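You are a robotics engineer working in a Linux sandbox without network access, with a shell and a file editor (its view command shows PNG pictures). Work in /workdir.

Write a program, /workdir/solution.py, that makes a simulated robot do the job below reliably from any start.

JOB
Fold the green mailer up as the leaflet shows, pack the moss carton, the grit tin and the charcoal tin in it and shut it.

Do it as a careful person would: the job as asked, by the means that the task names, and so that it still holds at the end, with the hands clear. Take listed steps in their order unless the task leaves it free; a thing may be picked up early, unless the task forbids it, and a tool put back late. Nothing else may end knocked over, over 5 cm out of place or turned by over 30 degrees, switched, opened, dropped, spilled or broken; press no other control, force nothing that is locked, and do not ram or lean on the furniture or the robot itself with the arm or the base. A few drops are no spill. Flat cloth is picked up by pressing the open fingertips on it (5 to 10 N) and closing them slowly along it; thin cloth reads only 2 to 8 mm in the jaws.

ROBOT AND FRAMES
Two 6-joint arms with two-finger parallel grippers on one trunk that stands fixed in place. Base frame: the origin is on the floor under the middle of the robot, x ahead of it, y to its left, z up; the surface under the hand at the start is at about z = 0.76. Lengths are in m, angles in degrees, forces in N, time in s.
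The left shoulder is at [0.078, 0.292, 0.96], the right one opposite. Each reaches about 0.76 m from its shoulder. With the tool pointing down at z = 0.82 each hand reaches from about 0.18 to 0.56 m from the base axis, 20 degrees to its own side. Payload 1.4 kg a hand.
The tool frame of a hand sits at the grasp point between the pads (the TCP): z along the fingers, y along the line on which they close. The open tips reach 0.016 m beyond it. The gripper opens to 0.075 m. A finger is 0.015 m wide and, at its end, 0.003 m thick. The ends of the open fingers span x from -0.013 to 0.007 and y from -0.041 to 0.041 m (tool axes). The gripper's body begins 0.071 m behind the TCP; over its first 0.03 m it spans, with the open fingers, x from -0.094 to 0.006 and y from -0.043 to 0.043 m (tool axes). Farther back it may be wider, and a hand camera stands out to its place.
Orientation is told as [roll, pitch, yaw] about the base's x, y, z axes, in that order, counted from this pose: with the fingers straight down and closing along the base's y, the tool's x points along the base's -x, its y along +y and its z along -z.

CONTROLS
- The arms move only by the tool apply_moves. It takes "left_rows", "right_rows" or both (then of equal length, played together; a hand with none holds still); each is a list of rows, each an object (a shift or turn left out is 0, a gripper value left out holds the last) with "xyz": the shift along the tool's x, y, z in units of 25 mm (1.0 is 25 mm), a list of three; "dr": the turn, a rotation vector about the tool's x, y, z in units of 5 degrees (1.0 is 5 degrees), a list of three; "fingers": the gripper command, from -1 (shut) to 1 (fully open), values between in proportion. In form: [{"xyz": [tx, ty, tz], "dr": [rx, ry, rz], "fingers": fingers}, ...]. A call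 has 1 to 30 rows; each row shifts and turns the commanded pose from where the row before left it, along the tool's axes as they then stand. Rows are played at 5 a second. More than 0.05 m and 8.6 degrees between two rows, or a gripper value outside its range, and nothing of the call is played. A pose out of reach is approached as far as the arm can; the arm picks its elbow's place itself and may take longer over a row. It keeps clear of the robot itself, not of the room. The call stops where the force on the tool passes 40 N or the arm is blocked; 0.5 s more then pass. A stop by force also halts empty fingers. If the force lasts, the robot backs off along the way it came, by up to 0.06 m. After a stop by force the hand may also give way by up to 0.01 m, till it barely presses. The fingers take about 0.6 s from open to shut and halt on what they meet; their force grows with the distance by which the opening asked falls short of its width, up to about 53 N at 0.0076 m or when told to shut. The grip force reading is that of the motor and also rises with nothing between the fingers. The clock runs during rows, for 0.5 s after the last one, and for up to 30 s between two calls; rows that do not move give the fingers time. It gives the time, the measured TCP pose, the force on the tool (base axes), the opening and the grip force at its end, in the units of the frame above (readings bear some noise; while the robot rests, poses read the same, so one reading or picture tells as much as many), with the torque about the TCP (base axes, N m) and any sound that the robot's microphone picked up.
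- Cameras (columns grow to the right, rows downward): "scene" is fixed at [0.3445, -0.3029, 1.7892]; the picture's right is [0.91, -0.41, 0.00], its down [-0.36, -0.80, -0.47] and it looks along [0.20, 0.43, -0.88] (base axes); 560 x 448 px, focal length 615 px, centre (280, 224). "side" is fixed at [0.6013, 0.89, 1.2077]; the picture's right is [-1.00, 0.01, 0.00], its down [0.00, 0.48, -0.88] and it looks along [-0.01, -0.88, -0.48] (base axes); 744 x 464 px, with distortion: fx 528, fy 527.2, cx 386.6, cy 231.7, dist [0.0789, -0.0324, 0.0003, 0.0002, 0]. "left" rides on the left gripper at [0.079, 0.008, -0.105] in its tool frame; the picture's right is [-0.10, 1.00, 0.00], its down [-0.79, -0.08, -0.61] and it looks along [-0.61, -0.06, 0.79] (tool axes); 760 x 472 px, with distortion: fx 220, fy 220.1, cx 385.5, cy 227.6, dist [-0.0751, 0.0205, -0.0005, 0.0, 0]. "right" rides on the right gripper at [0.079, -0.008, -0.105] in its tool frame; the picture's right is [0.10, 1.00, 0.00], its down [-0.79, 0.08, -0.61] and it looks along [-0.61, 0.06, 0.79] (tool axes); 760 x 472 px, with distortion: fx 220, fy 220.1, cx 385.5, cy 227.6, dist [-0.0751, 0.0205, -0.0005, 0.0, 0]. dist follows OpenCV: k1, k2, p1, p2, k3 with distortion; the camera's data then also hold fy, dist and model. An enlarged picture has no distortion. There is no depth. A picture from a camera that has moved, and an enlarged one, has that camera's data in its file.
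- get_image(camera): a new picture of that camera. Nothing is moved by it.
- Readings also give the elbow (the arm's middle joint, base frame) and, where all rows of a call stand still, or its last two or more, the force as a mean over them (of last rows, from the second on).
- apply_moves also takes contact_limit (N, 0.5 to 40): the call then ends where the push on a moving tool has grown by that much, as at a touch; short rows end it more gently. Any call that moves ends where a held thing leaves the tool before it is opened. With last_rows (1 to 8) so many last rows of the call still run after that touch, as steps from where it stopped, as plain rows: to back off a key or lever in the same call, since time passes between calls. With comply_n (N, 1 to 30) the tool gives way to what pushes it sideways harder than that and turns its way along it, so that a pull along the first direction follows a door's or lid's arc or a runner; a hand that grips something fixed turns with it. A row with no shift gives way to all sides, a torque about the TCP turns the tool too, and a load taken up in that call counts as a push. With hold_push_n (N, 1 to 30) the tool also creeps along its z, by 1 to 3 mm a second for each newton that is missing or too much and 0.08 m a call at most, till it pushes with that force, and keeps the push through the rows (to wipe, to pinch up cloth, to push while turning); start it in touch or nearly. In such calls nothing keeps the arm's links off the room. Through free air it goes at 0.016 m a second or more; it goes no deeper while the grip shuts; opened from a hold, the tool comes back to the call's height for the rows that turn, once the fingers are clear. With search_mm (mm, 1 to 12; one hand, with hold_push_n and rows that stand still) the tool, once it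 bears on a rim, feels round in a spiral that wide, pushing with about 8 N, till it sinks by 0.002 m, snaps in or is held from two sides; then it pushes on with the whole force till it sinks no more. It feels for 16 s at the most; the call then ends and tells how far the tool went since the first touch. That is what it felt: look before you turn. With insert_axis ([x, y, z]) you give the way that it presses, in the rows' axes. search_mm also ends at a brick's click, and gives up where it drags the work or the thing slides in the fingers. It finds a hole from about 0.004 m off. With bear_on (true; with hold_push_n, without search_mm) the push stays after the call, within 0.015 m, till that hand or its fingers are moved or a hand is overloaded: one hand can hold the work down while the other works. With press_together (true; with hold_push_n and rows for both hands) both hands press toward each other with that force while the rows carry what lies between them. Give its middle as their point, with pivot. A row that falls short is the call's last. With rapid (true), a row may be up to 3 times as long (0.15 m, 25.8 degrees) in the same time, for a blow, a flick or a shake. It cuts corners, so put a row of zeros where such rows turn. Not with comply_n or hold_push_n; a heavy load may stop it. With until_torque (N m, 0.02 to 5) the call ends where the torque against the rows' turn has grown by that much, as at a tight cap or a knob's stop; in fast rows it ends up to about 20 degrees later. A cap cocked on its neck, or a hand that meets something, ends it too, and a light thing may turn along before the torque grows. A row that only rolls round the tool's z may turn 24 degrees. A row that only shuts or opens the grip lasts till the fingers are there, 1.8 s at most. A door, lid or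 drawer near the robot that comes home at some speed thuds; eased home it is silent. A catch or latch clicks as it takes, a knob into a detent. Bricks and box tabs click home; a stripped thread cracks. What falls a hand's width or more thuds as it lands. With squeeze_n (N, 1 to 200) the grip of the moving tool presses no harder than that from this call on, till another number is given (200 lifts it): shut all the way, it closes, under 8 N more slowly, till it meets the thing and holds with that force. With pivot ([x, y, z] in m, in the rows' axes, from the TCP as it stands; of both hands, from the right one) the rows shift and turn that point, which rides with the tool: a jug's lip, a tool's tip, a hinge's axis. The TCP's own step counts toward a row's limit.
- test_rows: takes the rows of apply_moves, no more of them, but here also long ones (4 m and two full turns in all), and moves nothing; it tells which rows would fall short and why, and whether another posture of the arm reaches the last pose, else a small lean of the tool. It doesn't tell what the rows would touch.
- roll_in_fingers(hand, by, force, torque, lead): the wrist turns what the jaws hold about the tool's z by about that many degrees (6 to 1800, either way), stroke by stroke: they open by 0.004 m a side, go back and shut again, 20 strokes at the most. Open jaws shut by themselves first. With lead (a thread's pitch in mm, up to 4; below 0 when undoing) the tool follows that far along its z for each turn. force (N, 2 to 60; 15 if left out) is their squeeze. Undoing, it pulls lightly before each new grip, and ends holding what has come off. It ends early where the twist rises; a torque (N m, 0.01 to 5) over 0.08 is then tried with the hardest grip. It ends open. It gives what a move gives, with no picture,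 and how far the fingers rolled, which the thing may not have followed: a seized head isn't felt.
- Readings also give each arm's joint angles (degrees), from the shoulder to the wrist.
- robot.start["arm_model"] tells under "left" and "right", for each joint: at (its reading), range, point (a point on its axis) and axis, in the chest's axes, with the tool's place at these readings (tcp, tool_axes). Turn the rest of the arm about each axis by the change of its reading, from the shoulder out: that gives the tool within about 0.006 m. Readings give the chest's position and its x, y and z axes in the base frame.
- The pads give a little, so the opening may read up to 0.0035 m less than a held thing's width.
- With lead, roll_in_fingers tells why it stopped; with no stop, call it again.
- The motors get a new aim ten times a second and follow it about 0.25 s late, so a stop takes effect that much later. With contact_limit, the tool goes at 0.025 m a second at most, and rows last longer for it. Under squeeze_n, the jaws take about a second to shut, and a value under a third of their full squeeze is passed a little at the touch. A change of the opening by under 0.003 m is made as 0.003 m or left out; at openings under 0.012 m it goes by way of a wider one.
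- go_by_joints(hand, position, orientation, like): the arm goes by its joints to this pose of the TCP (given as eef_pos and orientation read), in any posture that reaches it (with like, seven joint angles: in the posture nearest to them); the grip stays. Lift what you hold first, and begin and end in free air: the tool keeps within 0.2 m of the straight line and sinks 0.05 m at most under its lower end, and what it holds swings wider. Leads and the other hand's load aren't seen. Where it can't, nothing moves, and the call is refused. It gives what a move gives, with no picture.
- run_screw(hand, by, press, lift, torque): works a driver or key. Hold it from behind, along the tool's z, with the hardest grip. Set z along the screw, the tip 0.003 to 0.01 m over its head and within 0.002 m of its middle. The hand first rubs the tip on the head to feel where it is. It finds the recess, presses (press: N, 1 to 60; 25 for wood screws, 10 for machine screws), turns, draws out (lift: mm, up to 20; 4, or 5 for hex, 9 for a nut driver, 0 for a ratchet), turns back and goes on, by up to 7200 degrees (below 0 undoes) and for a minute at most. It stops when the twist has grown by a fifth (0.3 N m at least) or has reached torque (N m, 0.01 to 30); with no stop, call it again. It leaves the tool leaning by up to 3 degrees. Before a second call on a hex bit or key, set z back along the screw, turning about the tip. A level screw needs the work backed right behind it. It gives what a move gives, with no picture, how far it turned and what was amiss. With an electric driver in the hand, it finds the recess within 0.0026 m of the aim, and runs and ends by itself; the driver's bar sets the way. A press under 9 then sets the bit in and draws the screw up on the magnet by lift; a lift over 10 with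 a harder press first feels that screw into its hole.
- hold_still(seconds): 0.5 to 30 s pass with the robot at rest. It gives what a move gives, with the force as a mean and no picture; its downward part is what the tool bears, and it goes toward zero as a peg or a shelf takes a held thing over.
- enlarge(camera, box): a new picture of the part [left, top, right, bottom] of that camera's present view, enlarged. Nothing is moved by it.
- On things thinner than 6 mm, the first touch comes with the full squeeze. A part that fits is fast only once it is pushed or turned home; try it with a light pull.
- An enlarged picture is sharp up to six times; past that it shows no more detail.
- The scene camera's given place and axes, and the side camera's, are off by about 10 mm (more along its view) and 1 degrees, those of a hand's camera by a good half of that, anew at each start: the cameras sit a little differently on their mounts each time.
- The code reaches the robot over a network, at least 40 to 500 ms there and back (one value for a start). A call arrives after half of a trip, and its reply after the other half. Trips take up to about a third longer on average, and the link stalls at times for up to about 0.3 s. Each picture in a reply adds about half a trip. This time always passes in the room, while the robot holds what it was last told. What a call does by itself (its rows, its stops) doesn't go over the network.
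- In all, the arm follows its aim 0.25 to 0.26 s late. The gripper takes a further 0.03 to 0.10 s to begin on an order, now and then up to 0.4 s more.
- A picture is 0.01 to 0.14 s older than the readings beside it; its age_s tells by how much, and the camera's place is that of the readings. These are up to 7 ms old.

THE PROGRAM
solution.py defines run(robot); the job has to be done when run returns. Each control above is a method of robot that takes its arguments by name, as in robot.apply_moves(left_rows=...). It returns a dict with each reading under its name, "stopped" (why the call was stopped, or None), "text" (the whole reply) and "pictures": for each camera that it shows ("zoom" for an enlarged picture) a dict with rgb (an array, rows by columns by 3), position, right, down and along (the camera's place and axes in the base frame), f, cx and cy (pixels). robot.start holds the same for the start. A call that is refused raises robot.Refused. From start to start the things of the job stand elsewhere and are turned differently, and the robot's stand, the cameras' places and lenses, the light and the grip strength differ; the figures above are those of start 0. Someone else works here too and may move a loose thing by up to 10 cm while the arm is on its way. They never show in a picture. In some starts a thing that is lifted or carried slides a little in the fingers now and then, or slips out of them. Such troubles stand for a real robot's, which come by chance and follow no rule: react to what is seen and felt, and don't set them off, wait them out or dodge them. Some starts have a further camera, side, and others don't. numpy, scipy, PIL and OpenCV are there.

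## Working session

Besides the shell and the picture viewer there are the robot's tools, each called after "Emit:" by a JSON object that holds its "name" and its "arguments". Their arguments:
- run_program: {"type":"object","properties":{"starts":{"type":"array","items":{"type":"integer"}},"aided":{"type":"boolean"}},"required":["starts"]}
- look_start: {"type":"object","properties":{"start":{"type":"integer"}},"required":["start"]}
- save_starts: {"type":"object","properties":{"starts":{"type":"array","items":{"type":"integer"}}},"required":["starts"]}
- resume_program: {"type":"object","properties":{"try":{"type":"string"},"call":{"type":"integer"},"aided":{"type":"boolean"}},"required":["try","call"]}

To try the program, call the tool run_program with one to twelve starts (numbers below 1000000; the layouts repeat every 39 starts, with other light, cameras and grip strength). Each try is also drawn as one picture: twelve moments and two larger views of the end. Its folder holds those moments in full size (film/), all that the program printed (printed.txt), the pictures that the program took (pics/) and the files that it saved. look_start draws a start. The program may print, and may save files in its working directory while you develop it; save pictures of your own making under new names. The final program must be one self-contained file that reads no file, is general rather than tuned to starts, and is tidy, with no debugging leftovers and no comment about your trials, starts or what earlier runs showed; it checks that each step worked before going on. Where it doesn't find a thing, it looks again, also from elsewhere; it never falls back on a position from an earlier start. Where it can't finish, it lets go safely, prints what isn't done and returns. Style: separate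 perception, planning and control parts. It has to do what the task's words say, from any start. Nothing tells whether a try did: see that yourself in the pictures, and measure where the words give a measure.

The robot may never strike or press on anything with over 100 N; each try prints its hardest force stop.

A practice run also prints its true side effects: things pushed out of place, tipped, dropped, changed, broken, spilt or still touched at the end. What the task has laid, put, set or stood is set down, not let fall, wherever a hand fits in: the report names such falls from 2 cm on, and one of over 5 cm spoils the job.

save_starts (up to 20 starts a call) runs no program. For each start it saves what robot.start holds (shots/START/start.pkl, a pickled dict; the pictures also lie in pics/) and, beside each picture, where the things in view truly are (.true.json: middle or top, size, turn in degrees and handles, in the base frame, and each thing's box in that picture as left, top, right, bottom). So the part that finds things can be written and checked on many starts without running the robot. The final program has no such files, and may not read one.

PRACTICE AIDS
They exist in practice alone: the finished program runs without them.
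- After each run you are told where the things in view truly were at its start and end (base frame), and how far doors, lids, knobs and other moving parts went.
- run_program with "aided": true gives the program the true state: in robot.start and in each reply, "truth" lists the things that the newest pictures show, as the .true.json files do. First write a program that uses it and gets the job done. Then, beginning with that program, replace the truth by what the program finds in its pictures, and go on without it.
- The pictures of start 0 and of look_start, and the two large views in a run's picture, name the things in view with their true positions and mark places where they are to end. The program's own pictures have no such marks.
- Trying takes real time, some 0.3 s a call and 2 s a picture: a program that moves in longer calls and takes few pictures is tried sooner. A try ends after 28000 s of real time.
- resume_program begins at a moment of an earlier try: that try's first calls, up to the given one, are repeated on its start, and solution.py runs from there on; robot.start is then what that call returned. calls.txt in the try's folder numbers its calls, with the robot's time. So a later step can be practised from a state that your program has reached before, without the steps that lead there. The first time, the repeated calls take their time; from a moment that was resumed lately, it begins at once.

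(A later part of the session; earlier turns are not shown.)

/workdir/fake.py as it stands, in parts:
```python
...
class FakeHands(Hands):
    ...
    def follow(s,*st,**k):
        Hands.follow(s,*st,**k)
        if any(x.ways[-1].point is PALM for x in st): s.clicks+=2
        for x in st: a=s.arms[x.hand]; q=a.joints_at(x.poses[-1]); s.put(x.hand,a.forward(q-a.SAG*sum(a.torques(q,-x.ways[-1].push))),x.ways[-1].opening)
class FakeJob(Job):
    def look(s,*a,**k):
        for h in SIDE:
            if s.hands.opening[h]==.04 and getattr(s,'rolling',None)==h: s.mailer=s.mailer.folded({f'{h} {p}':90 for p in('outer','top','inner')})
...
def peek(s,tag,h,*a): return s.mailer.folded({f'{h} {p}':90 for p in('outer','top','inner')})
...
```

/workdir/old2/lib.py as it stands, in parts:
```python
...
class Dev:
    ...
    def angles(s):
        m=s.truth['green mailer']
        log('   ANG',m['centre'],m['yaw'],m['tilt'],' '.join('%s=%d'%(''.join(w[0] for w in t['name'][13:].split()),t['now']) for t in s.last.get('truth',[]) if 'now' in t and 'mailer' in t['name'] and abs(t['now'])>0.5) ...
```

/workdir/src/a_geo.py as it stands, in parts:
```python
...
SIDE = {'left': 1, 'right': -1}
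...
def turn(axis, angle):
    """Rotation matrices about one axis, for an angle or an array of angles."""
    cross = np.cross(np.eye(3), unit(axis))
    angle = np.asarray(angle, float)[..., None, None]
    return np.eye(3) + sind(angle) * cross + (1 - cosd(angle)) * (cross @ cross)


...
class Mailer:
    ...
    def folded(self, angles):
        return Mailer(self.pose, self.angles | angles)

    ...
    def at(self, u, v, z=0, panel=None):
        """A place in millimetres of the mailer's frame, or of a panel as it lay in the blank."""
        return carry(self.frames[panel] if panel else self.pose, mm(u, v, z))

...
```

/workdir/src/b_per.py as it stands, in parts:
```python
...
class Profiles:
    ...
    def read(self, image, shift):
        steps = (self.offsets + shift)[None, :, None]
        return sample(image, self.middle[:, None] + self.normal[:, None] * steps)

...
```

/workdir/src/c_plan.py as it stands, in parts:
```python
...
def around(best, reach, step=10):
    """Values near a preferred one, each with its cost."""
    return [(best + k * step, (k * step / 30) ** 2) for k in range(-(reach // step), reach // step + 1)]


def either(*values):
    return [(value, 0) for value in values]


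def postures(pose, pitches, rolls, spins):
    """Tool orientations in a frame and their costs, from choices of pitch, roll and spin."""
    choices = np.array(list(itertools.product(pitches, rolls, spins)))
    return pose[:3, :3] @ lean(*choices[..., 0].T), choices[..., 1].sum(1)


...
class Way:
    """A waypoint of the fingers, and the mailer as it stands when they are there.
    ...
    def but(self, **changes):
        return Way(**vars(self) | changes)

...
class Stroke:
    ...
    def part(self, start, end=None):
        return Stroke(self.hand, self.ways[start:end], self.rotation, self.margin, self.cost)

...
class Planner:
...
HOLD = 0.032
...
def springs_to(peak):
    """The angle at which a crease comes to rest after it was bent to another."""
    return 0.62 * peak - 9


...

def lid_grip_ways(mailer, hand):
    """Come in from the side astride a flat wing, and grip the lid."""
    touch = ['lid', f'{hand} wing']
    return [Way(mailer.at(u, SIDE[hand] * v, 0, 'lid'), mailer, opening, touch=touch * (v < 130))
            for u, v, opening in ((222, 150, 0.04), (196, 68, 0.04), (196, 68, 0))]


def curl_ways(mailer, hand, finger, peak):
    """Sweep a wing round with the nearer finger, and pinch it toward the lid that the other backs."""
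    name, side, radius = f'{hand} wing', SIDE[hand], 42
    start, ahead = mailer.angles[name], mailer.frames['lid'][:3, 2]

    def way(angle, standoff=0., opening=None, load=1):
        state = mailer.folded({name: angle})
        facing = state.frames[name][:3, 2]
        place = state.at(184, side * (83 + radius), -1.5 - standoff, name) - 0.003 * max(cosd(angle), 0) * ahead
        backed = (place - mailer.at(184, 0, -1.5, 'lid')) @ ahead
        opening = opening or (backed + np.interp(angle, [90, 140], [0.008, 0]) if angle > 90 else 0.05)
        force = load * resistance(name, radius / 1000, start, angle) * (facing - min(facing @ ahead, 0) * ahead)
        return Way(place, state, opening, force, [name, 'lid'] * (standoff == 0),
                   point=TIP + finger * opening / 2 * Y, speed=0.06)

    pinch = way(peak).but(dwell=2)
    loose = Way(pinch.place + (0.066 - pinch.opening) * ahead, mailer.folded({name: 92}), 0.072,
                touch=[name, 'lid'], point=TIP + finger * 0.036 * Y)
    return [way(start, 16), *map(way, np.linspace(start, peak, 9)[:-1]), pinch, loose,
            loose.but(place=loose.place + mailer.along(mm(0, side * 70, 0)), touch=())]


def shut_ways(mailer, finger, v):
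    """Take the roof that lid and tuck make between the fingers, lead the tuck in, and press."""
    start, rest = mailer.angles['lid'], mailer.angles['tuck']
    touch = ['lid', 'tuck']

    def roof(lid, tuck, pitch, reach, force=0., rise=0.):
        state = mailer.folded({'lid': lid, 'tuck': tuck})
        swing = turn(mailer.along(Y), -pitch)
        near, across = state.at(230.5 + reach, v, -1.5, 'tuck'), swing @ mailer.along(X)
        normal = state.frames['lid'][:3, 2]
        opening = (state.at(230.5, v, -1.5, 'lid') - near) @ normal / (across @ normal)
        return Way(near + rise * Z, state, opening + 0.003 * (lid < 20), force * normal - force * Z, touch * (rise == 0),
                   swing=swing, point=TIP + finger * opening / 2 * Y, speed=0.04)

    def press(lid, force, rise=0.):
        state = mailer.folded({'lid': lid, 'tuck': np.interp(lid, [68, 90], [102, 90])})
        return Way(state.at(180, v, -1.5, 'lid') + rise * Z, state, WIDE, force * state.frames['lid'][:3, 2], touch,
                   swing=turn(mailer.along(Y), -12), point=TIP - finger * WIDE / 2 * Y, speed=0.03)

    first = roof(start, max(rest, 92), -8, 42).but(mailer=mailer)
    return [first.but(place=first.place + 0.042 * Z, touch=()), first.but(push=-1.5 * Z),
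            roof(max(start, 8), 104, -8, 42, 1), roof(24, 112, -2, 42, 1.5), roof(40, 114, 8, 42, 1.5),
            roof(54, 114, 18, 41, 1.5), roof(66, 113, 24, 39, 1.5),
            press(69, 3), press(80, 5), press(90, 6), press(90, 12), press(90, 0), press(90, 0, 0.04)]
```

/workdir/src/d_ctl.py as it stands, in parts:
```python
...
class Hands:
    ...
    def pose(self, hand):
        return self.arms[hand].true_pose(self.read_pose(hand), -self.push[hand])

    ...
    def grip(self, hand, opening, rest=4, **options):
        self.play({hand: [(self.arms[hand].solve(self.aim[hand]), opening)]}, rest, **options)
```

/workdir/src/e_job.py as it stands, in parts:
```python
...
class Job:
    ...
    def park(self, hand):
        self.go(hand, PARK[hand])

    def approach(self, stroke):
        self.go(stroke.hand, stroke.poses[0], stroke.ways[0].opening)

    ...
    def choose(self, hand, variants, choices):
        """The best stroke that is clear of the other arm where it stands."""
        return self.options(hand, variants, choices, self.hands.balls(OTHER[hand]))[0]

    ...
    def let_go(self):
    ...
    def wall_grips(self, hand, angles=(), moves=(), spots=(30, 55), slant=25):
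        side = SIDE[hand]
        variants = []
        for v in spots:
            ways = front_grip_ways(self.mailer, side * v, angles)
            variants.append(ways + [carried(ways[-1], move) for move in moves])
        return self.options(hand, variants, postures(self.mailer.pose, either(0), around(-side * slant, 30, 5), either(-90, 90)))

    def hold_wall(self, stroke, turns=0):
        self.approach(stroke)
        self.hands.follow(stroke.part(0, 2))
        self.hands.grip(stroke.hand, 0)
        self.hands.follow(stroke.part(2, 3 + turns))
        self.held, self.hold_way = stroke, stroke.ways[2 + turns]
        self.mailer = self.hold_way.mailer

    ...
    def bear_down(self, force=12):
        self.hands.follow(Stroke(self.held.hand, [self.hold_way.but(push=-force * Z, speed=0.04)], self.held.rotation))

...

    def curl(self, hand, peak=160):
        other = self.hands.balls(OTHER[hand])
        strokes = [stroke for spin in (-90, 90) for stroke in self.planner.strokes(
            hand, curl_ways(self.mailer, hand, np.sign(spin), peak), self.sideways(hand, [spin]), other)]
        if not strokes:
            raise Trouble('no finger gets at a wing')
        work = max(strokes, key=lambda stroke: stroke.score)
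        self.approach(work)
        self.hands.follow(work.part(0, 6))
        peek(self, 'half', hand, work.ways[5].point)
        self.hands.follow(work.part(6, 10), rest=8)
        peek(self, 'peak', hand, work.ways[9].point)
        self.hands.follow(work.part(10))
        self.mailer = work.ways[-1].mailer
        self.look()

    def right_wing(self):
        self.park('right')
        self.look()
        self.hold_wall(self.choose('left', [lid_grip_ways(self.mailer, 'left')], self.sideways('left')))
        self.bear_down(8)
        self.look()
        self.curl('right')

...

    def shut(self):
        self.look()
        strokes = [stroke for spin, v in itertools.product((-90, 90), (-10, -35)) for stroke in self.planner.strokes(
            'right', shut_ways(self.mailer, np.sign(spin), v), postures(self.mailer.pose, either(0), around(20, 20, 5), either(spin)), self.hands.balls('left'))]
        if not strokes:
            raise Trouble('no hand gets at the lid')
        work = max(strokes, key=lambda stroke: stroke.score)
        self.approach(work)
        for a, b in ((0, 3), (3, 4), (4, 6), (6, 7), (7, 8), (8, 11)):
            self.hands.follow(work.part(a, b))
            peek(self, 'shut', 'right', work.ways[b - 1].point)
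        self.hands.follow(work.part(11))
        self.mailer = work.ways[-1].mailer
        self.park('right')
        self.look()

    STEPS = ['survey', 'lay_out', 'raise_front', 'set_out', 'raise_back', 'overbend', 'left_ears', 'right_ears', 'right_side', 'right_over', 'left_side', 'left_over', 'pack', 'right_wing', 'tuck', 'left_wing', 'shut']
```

```bash
cd /workdir && python3 - <<'EOF'
p='/workdir/src/c_plan.py'; s=open(p).read()
old=s[s.index("def lid_grip_ways"):s.index("def curl_ways")]
new='''def twist_ways(mailer, hand, reach, peak=116):
    """Grip the tuck flap's end from the side, and turn the hand about the flap's crease."""
    def way(angle, opening=0., out=0):
        state = mailer.folded({'tuck': angle})
        return Way(state.at(230.5 + reach + out / 3, SIDE[hand] * (58 + out), 0, 'tuck'), state, opening,
                   touch=['tuck'] * (out == 0), swing=state.frames['tuck'][:3, :3] @ upright.T)

    upright = mailer.pose[:3, :3] @ turn(Y, -90)
    start, rest = mailer.angles['tuck'], springs_to(peak)
    return [way(start, HOLD, 45), way(start, HOLD), *map(way, np.linspace(start, peak, 7)),
            way((peak + rest) / 2), way(rest), way(rest, 0.02), way(rest, 0.02, 45)]


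'''
s=s.replace(old,new)
s=s.replace("first = roof(start, max(rest, 92), -8, 42).but(mailer=mailer)","first = roof(start, max(rest, 92), -4, 36).but(mailer=mailer)").replace("roof(max(start, 8), 104, -8, 42, 1)","roof(max(start, 8), 104, -6, 40, 1)")
open(p,'w').write(s)
p='/workdir/src/e_job.py'; s=open(p).read()
old=s[s.index("    def right_wing"):s.index("    def shut")]
new='''    def hold_front(self, hand):
        self.hold_wall(self.wall_grips(hand, (), [], (20, 10, 30), 35)[0])
        self.bear_down()

    def left_wing(self):
        self.look()
        self.hold_front('right')
        self.curl('left')
        self.let_go()
        self.park('right')

    def tuck(self):
        self.hold_front('left')
        self.look()
        work = self.choose('right', [twist_ways(self.mailer, 'right', reach) for reach in (32, 38)],
                           postures(self.mailer.pose, either(0), around(70, 20, 5), either(-90, 90)))
        self.approach(work)
        self.hands.follow(work.part(0, 2))
        self.hands.grip('right', 0)
        self.hands.follow(work.part(2, 9), rest=4)
        peek(self, 'twist', 'right')
        self.hands.follow(work.part(9, 11))
        self.hands.grip('right', work.ways[-1].opening, 3)
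        self.hands.follow(work.part(12))
        self.mailer = work.ways[-1].mailer
        self.look()

    def right_wing(self):
        self.curl('right')
        self.let_go()
        self.park('left')

'''
s=s.replace(old,new).replace("'right_wing', 'tuck', 'left_wing', 'shut']","'left_wing', 'tuck', 'right_wing', 'shut']").replace("peak=160","peak=164")
open(p,'w').write(s)
EOF
export OMP_NUM_THREADS=1; python3 fake.py 22 -v | sed -n '/^left_wing/,$p'; python3 fake.py 4,0 -e 4
```

```text
left_wing
     r [-56. -20.  37.] [0, 55, 90] m -0.3
         best [0, 55, 90]: 1:lid=-0 2:lid=-0 1:right top/f=1 2:right top/f=1 1:right inner/f=1 2:right inner/f=1
     l [ 54. 125. 129.] [0, -84, -90] m 0.5
         best [0, -84, -90]: 9:tuck/f=0 2:reach=1 0:reach=2 1:reach=2 3:reach=2 4:reach=4
tuck
     l [-56.  20.  37.] [0, -55, -90] m 1.3
         best [0, -55, -90]: 2:left top/f=1 1:left top/f=1 1:left inner/f=1 2:left inner/f=1 0:left wing=2 1:left wing=2
  ! right best [0, 85, -90]: 8:reach=-30 3:right wing/f=-15 4:right wing/f=-11 11:right wing/f=-11 0:reach=-10 8:right wing=-10
  ! right best [0, 85, -90]: 8:reach=-31 11:right wing/f=-15 4:right wing/f=-13 3:right wing/f=-12 0:reach=-11 8:right wing=-11
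22 [410. -55.] 515s survey 99/0s lay_out 21/1s raise_front 5/2s set_out 23/0s raise_back 1/2s overbend 1/1s left_ears -2/2s right_ears -2/1s right_side 8/1s right_over -5/0s left_side 6/1s left_over -5/0s pack -8/4s left_wing -0/0s tuck FAILED the right hand cannot get at the mailer @['tuck', 'choose', 'options']
  ! right best [2, 20, -90]: 10:arm=-54 9:arm=-54 8:arm=-54 7:arm=-47 11:arm=-40 6:arm=-38
  ! right best [2, 20, -90]: 9:arm=-34 10:arm=-34 8:arm=-34 7:arm=-27 11:arm=-24 6:arm=-19
  ! right best [3, 0, 90]: 11:arm=-78 7:arm=-62 8:arm=-61 9:arm=-61 10:arm=-61 6:arm=-57
  ! right best [2, -10, 90]: 11:arm=-63 7:arm=-62 6:arm=-61 5:arm=-60 4:arm=-59 10:arm=-58
4 [422.  52.] 15s survey 99/0s lay_out 19/1s raise_front FAILED no finger gets at the front edge @['raise_front', 'lever', 'edge_options']
  ! right best [-17, 59, 39]: 3:reach=6 2:reach=6 4:reach=6 1:reach=6 3:right outer=7 4:right outer=7
  ! right best [12, 49, -5]: 4:front=8 1:reach=8 3:reach=8 2:reach=8 4:reach=8 0:reach=9
  ! right best [12, 49, 25]: 4:front/f=10 4:right front ear/f=11 1:reach=12 2:reach=12 3:reach=12 4:reach=12
  ! right best [12, 49, -5]: 4:front=11 4:front/f=12 4:right front ear=13 4:right front ear/f=14 1:reach=17 2:reach=17
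0 [434. 217.] 14s survey 99/0s lay_out 17/1s raise_front FAILED the right hand cannot get at the mailer @['raise_front', 'floor_holds', 'options']
```

```bash
cd /workdir && wc -l src/*.py dev.py fake.py && cat src/a_geo.py
```

```text
   331 src/a_geo.py
   307 src/b_per.py
   569 src/c_plan.py
   157 src/d_ctl.py
   454 src/e_job.py
   107 dev.py
    70 fake.py
  1995 total
"""Fold the green mailer, pack the three goods in it and shut it.

Parts: geometry and models, perception, planning, control, and the job itself.
Lengths are in metres and angles in degrees. The mailer's own frame has its origin under the
middle of its floor, with u (x) toward the lid, v (y) to the left and z up.
"""
import functools
import itertools
import re

import cv2
import numpy as np
from scipy.optimize import least_squares
from scipy.sparse.csgraph import dijkstra

# ======================================================================================
# Geometry and models
# ======================================================================================

SIDE = {'left': 1, 'right': -1}
OTHER = {'left': 'right', 'right': 'left'}
X, Y, Z = np.eye(3)
TABLE = 0.72
TABLE_WIDTH = 0.92
TRAY = np.array([0.13, 0.0575])
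TRAY_FLOOR = 0.006
GOODS = {'moss carton': (0.072, 0.046, 0.020), 'grit tin': (0.062, 0.042, 0.019),
         'charcoal tin': (0.051, 0.051, 0.021)}


class Trouble(Exception):
    """A step could not be done."""


def mm(*values):
    return np.array(values, float) / 1000


def norm(v):
    return np.linalg.norm(v, axis=-1)


def unit(v):
    v = np.asarray(v, float)
    return v / np.maximum(norm(v), 1e-12)[..., None]


def sind(angle):
    return np.sin(np.radians(angle))


def cosd(angle):
    return np.cos(np.radians(angle))


def turn(axis, angle):
    """Rotation matrices about one axis, for an angle or an array of angles."""
    cross = np.cross(np.eye(3), unit(axis))
    angle = np.asarray(angle, float)[..., None, None]
    return np.eye(3) + sind(angle) * cross + (1 - cosd(angle)) * (cross @ cross)


def frame(rotation=np.eye(3), place=np.zeros(3)):
    rotation, place = np.asarray(rotation), np.asarray(place)
    pose = np.zeros(np.broadcast_shapes(rotation.shape[:-2], place.shape[:-1]) + (4, 4))
    pose[..., :3, :3], pose[..., :3, 3], pose[..., 3, 3] = rotation, place, 1
    return pose


def rotate(rotation, vector):
    return (rotation[..., :3, :3] @ np.asarray(vector, float)[..., None])[..., 0]


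def carry(pose, point):
    return rotate(pose, point) + pose[..., :3, 3]


def inverse(pose):
    back = np.swapaxes(pose[..., :3, :3], -1, -2)
    return frame(back, -rotate(back, pose[..., :3, 3]))


def hinge(point, axis, angle):
    """The motion that turns about a line."""
    rotation = turn(axis, angle)
    return frame(rotation, point - rotate(rotation, point))


def motion(shift_and_turn):
    """A pose from a shift and a rotation vector in degrees."""
    spin = np.asarray(shift_and_turn[3:], float)
    return frame(cv2.Rodrigues(np.radians(spin))[0], shift_and_turn[:3])


def difference(start, end):
    """The shift and rotation vector that lead from one pose to another, in the first's axes."""
    step = inverse(start) @ end
    return np.r_[step[:3, 3], np.degrees(cv2.Rodrigues(step[:3, :3].copy())[0].ravel())]


def blend(start, end, share):
    return start @ motion(difference(start, end) * share)


def on_table(x, y, yaw):
    return frame(turn(Z, yaw), [x, y, TABLE])


def yaw_of(pose):
    return np.degrees(np.arctan2(pose[1, 0], pose[0, 0]))


def wrap(angle, period=360):
    return (angle + period / 2) % period - period / 2


def beads(start, end, radius, count):
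    """A row of spheres (x, y, z, radius) in metres, from millimetres."""
    return np.c_[np.linspace(start, end, count), np.full(count, radius)] / 1000


TIP = mm(0, 0, 16)
PALM = mm(6, 0, -63)
WIDE = 0.075
FINGER_BALLS = np.array([
    (-4, 1.5, 14.5, 1.7), (4, 1.5, 14.5, 1.7), (4, 2, 6, 2.3), (-4, 2, 6, 2.3), (-12, 2, 6, 2.3),
    (3, 3, -4, 3.3), (-8, 3, -4, 3.3), (-19, 3, -4, 3.3), (1, 4, -16, 5), (-13, 4, -16, 5),
    (-27, 4, -16, 5), (-1, 6, -30, 7.5), (-19, 6, -30, 7.5), (-37, 6, -30, 7.5), (-3, 10, -45, 10),
    (-20, 10, -45, 10), (-37, 10, -45, 10), (-54, 10, -47, 10), (-4, 12, -59, 11),
    (-24, 12, -59, 11), (-44, 12, -59, 11), (-65, 12, -58, 11), (-85, 12, -61, 10)]) / 1000
HAND_BALLS = np.vstack([
    *[beads([-82, y, -74], [-7, y, -74], 16, 4) for y in (-27, 0, 27)],
    beads([-44, 0, -140], [-44, 0, -95], 30, 3), beads([-83, 0, -97], [-83, 0, -97], 17, 1),
    beads([-10, 0, -122], [60, 0, -122], 9, 6), beads([85, 0, -121], [85, 0, -121], 21, 1)])
FINGERS = 2 * len(FINGER_BALLS)
GRIPPER = FINGERS + len(HAND_BALLS)


def gripper_balls(opening):
    """Spheres that fill the gripper, in the tool frame; the fingers come first."""
    finger = FINGER_BALLS + [0, opening / 2, 0, 0]
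    return np.vstack([finger, finger * [1, -1, 1, 1], HAND_BALLS])


class Arm:
    """Kinematics of one arm, with the errors of its readings once they are measured."""

    LOW = np.array([-148, -88, 2, -88, 2, -118.])
    HIGH = np.array([173, 118, 175, 88, 178, 118.])
    DRAWN_AT = np.array([0, 0, 90, 90, 90, 0.])
    DOWN = np.diag([-1., 1, -1])
    STIFFNESS = np.radians([80, 80, 80, 10, 10, 10])  # N m per degree, seen by the readings
    SAG = np.array([0.06, 0.06, 0.08, 0.3, 0.3, 0.3])  # degrees per N m, not seen by them
    FRICTION = np.array([0.1, 0.3, 0.15, 0.15, 0.18, 0.2])  # degrees by which joints stick
    MASSES = ((1, mm(80, 0, 1100), 1.4), (2, mm(200, 0, 1284), 1.0), (3, mm(360, 0, 1250), 0.47),
              (4, mm(325, 0, 1200), 0.4), (5, mm(315, 0, 1120), 0.7))
    LINK_BALLS = (
        (4, beads([325, 0, 1210], [325, 0, 1190], 32, 2)),
        (3, np.r_[beads([360, 0, 1275], [375, 0, 1240], 32, 2),
                  beads([375, 0, 1210], [400, 0, 1210], 38, 2)]),
        (2, np.r_[beads([325, -12, 1284], [325, 12, 1284], 36, 2),
                  beads([290, 0, 1284], [160, 0, 1284], 36, 4),
                  beads([120, 0, 1280], [80, 0, 1224], 45, 2)]),
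        (1, beads([80, 0, 1224], [80, 0, 1066], 42, 4)))

    def __init__(self, hand):
        self.side = side = SIDE[hand]
        self.across = mm(0, 300 * side, 0)
        self.pivots = self.across + mm([60, 0, 919], [80, 0, 960], [80, 0, 1224], [325, 0, 1284],
                                       [325, 0, 1210], [325, 0, 1210])
        self.axes = np.array([-side * Z, Y, Y, Y, side * X, side * Z])
        self.flange = frame(self.DOWN, self.across + mm(281, 0, 1043.7))
        self.offsets = np.zeros(6)
        self.base = np.eye(4)
        self.mount = None

    def links(self, joints):
        poses, pose = [], np.eye(4)
        for i in range(6):
            pose = pose @ hinge(self.pivots[i], self.axes[i], joints[..., i] - self.DRAWN_AT[i])
            poses.append(pose)
        return np.stack(poses, -3)

    def forward(self, joints):
        return self.links(joints)[..., 5, :, :] @ self.flange

    def solve(self, pose):
        """Joint angles of the ideal arm for tool poses; NaN where they are out of reach."""
        wrist = carry(pose, mm(-44, 0, -166.3)) - self.across - mm(60, 0, 960)
        heading = np.degrees(np.arctan2(wrist[..., 1], wrist[..., 0]))
        rotation = turn(Z, -heading) @ pose[..., :3, :3]
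        pitch = np.degrees(np.arctan2(-rotation[..., 0, 2], -rotation[..., 2, 2]))
        roll = np.degrees(np.arcsin(np.clip(rotation[..., 1, 2], -1, 1)))
        rest = turn(X, -roll) @ turn(Y, -pitch) @ rotation @ self.DOWN
        spin = np.degrees(np.arctan2(rest[..., 1, 0], rest[..., 0, 0]))
        out = norm(wrist[..., :2]) - 0.02 + 0.074 * sind(pitch)
        up = wrist[..., 2] + 0.074 * cosd(pitch)
        upper, fore = 0.264, np.hypot(0.245, 0.06)
        cosine = (out ** 2 + up ** 2 - upper ** 2 - fore ** 2) / (2 * upper * fore)
        bend = np.arccos(np.where(abs(cosine) <= 1, cosine, np.nan))
        shoulder = np.degrees(np.arctan2(out, up)
                              - np.arctan2(fore * np.sin(bend), upper + fore * np.cos(bend)))
        elbow = np.degrees(bend + np.arctan2(0.06, 0.245))
        return np.stack([-self.side * heading, shoulder, elbow, 180 + pitch - shoulder - elbow,
                         90 + self.side * roll, self.side * spin], -1)

    def torques(self, joints, force=np.zeros(3), point=TIP):
        """Joint torques of the arm's weight, and of a force on a point of the tool."""
        links = self.links(joints)
        pivots, axes = carry(links, self.pivots), rotate(links, self.axes)

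        def moments(place, load):
            return (np.cross(place[..., None, :] - pivots, load[..., None, :]) * axes).sum(-1)

        weight = sum(moments(carry(links[..., i, :, :], centre + self.across), -9.81 * mass * Z)
                     * (np.arange(6) <= i) for i, centre, mass in self.MASSES)
        return weight, moments(carry(links[..., 5, :, :] @ self.flange, point), np.asarray(force))

    def true_joints(self, read_pose, force=np.zeros(3)):
        joints = self.solve(read_pose)
        return joints + self.offsets + self.SAG * sum(self.torques(joints, force))

    def true_pose(self, read_pose, force=np.zeros(3)):
        return self.base @ self.forward(self.true_joints(read_pose, force))

    def joints_at(self, pose):
        return self.solve(inverse(self.base) @ pose)

    def motor_aim(self, pose, push=np.zeros(3), point=TIP):
        """The motors' aim that rests the tool at a true pose while it pushes with a force."""
        joints = self.joints_at(pose)
        weight, load = self.torques(joints, push, point)
        return joints - self.offsets - self.SAG * (weight - load) + load / self.STIFFNESS

    def exerted(self, aim, joints, point=TIP):
        """The force with which a point of the tool pushes, by how far the joints trail their aim."""
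        levers = np.stack([self.torques(joints, axis, point)[1] for axis in np.eye(3)], 1)
        return np.linalg.lstsq(levers / (self.STIFFNESS * self.FRICTION)[:, None],
                               (aim - joints) / self.FRICTION, rcond=None)[0]

    def leeway(self, aim):
        """Degrees left to the nearest joint limit or to the stretched elbow."""
        room = np.minimum(aim - self.LOW, self.HIGH - aim).min(-1)
        return np.nan_to_num(np.minimum(room, (aim[..., 2] - 20) / 2), nan=-90)

    def balls(self, joints, opening):
        """Centres and radii of the spheres that fill gripper and arm."""
        links = self.base @ self.links(joints)
        parts = [(links[..., 5, :, :] @ self.flange, gripper_balls(opening))]
        parts += [(links[..., i, :, :], balls + [*self.across, 0]) for i, balls in self.LINK_BALLS]
        centres = [balls[:, :3] @ np.swapaxes(pose[..., :3, :3], -1, -2) + pose[..., None, :3, 3]
                   for pose, balls in parts]
        return np.concatenate(centres, -2), np.concatenate([balls[:, 3] for _, balls in parts])


CARD = 0.003


class Panel:
    """A flat piece of the mailer: its parent, hinge and outline as they lie in the blank."""

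    def __init__(self, parent, point, axis, outline):
        self.parent = parent
        self.point, self.axis = mm(*point, 0), np.array([*axis, 0.])
        self.outline = np.c_[mm(*outline), np.zeros(len(outline))]
        self.normals = np.cross(unit(np.roll(self.outline, -1, 0) - self.outline), Z)
        self.reach = (self.outline * self.normals).sum(1)

    def outside(self, points):
        """How far points, given in the panel's frame, lie beyond its outline."""
        return (points @ self.normals.T - self.reach).max(-1)


def mailer_panels():
    def band(u0, u1, v):
        return [(u0, -v), (u1, -v), (u1, v), (u0, v)]

    def strip(v0, v1, u0, u1):
        return [(-u0, v0), (u0, v0), (u1, v1), (-u1, v1)]

    tuck = [(230.5, 77.5), (268, 77.5), (278, 74.5), (285, 67.5), (288, 58)]
    ear = [(60, 90), (118.8, 90), (117.2, 117), (103.6, 142.5), (63.5, 142.5), (60, 139)]
    wing = [(123.5, 83), (223, 83), (203.5, 137.7), (169, 137.7), (152.5, 126.3), (137.5, 113),
            (127.5, 98)]
    panels = {
        'floor': Panel(None, (0, 0), (1, 0), band(-56.5, 56.5, 93.3)),
        'front': Panel('floor', (-56.5, 0), (0, 1), band(-120.7, -56.5, 90)),
        'back': Panel('floor', (56.5, 0), (0, -1), band(56.5, 121.5, 90)),
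        'lid': Panel('back', (121.5, 0), (0, -1), band(121.5, 230.5, 83)),
        'tuck': Panel('lid', (230.5, 0), (0, -1), [(u, -v) for u, v in tuck] + tuck[::-1])}
    paired = {
        'front ear': ('front', 90, [(-u, v) for u, v in ear[::-1]]),
        'back ear': ('back', 90, ear),
        'outer': ('floor', 93.3, strip(93.3, 158.3, 57.5, 57.5)),
        'top': ('outer', 158.3, strip(158.3, 165.2, 54, 54)),
        'inner': ('top', 165.2, strip(165.2, 227.6, 54, 50.6)),
        'wing': ('lid', 83, wing)}
    for hand, side in SIDE.items():
        for name, (parent, v, outline) in paired.items():
            panels[f'{hand} {name}'] = Panel(
                f'{hand} {parent}' if parent in paired else parent, (0, side * v), (side, 0),
                [(u, side * w) for u, w in outline[::side]])
    return panels


PANELS = mailer_panels()


class Mailer:
    """The mailer's pose and the angles of its creases (0 is flat)."""

    def __init__(self, pose, angles=None):
        self.pose = pose
        self.angles = dict.fromkeys(list(PANELS)[1:], 0.) | (angles or {})
        self.frames = {'floor': pose @ frame(place=CARD / 2 * Z)}
        for name, angle in self.angles.items():
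            panel = PANELS[name]
            self.frames[name] = self.frames[panel.parent] @ hinge(panel.point, panel.axis, angle)

    def folded(self, angles):
        return Mailer(self.pose, self.angles | angles)

    def moved(self, pose):
        return Mailer(pose, self.angles)

    def at(self, u, v, z=0, panel=None):
        """A place in millimetres of the mailer's frame, or of a panel as it lay in the blank."""
        return carry(self.frames[panel] if panel else self.pose, mm(u, v, z))

    def along(self, direction):
        return rotate(self.pose, direction)
```

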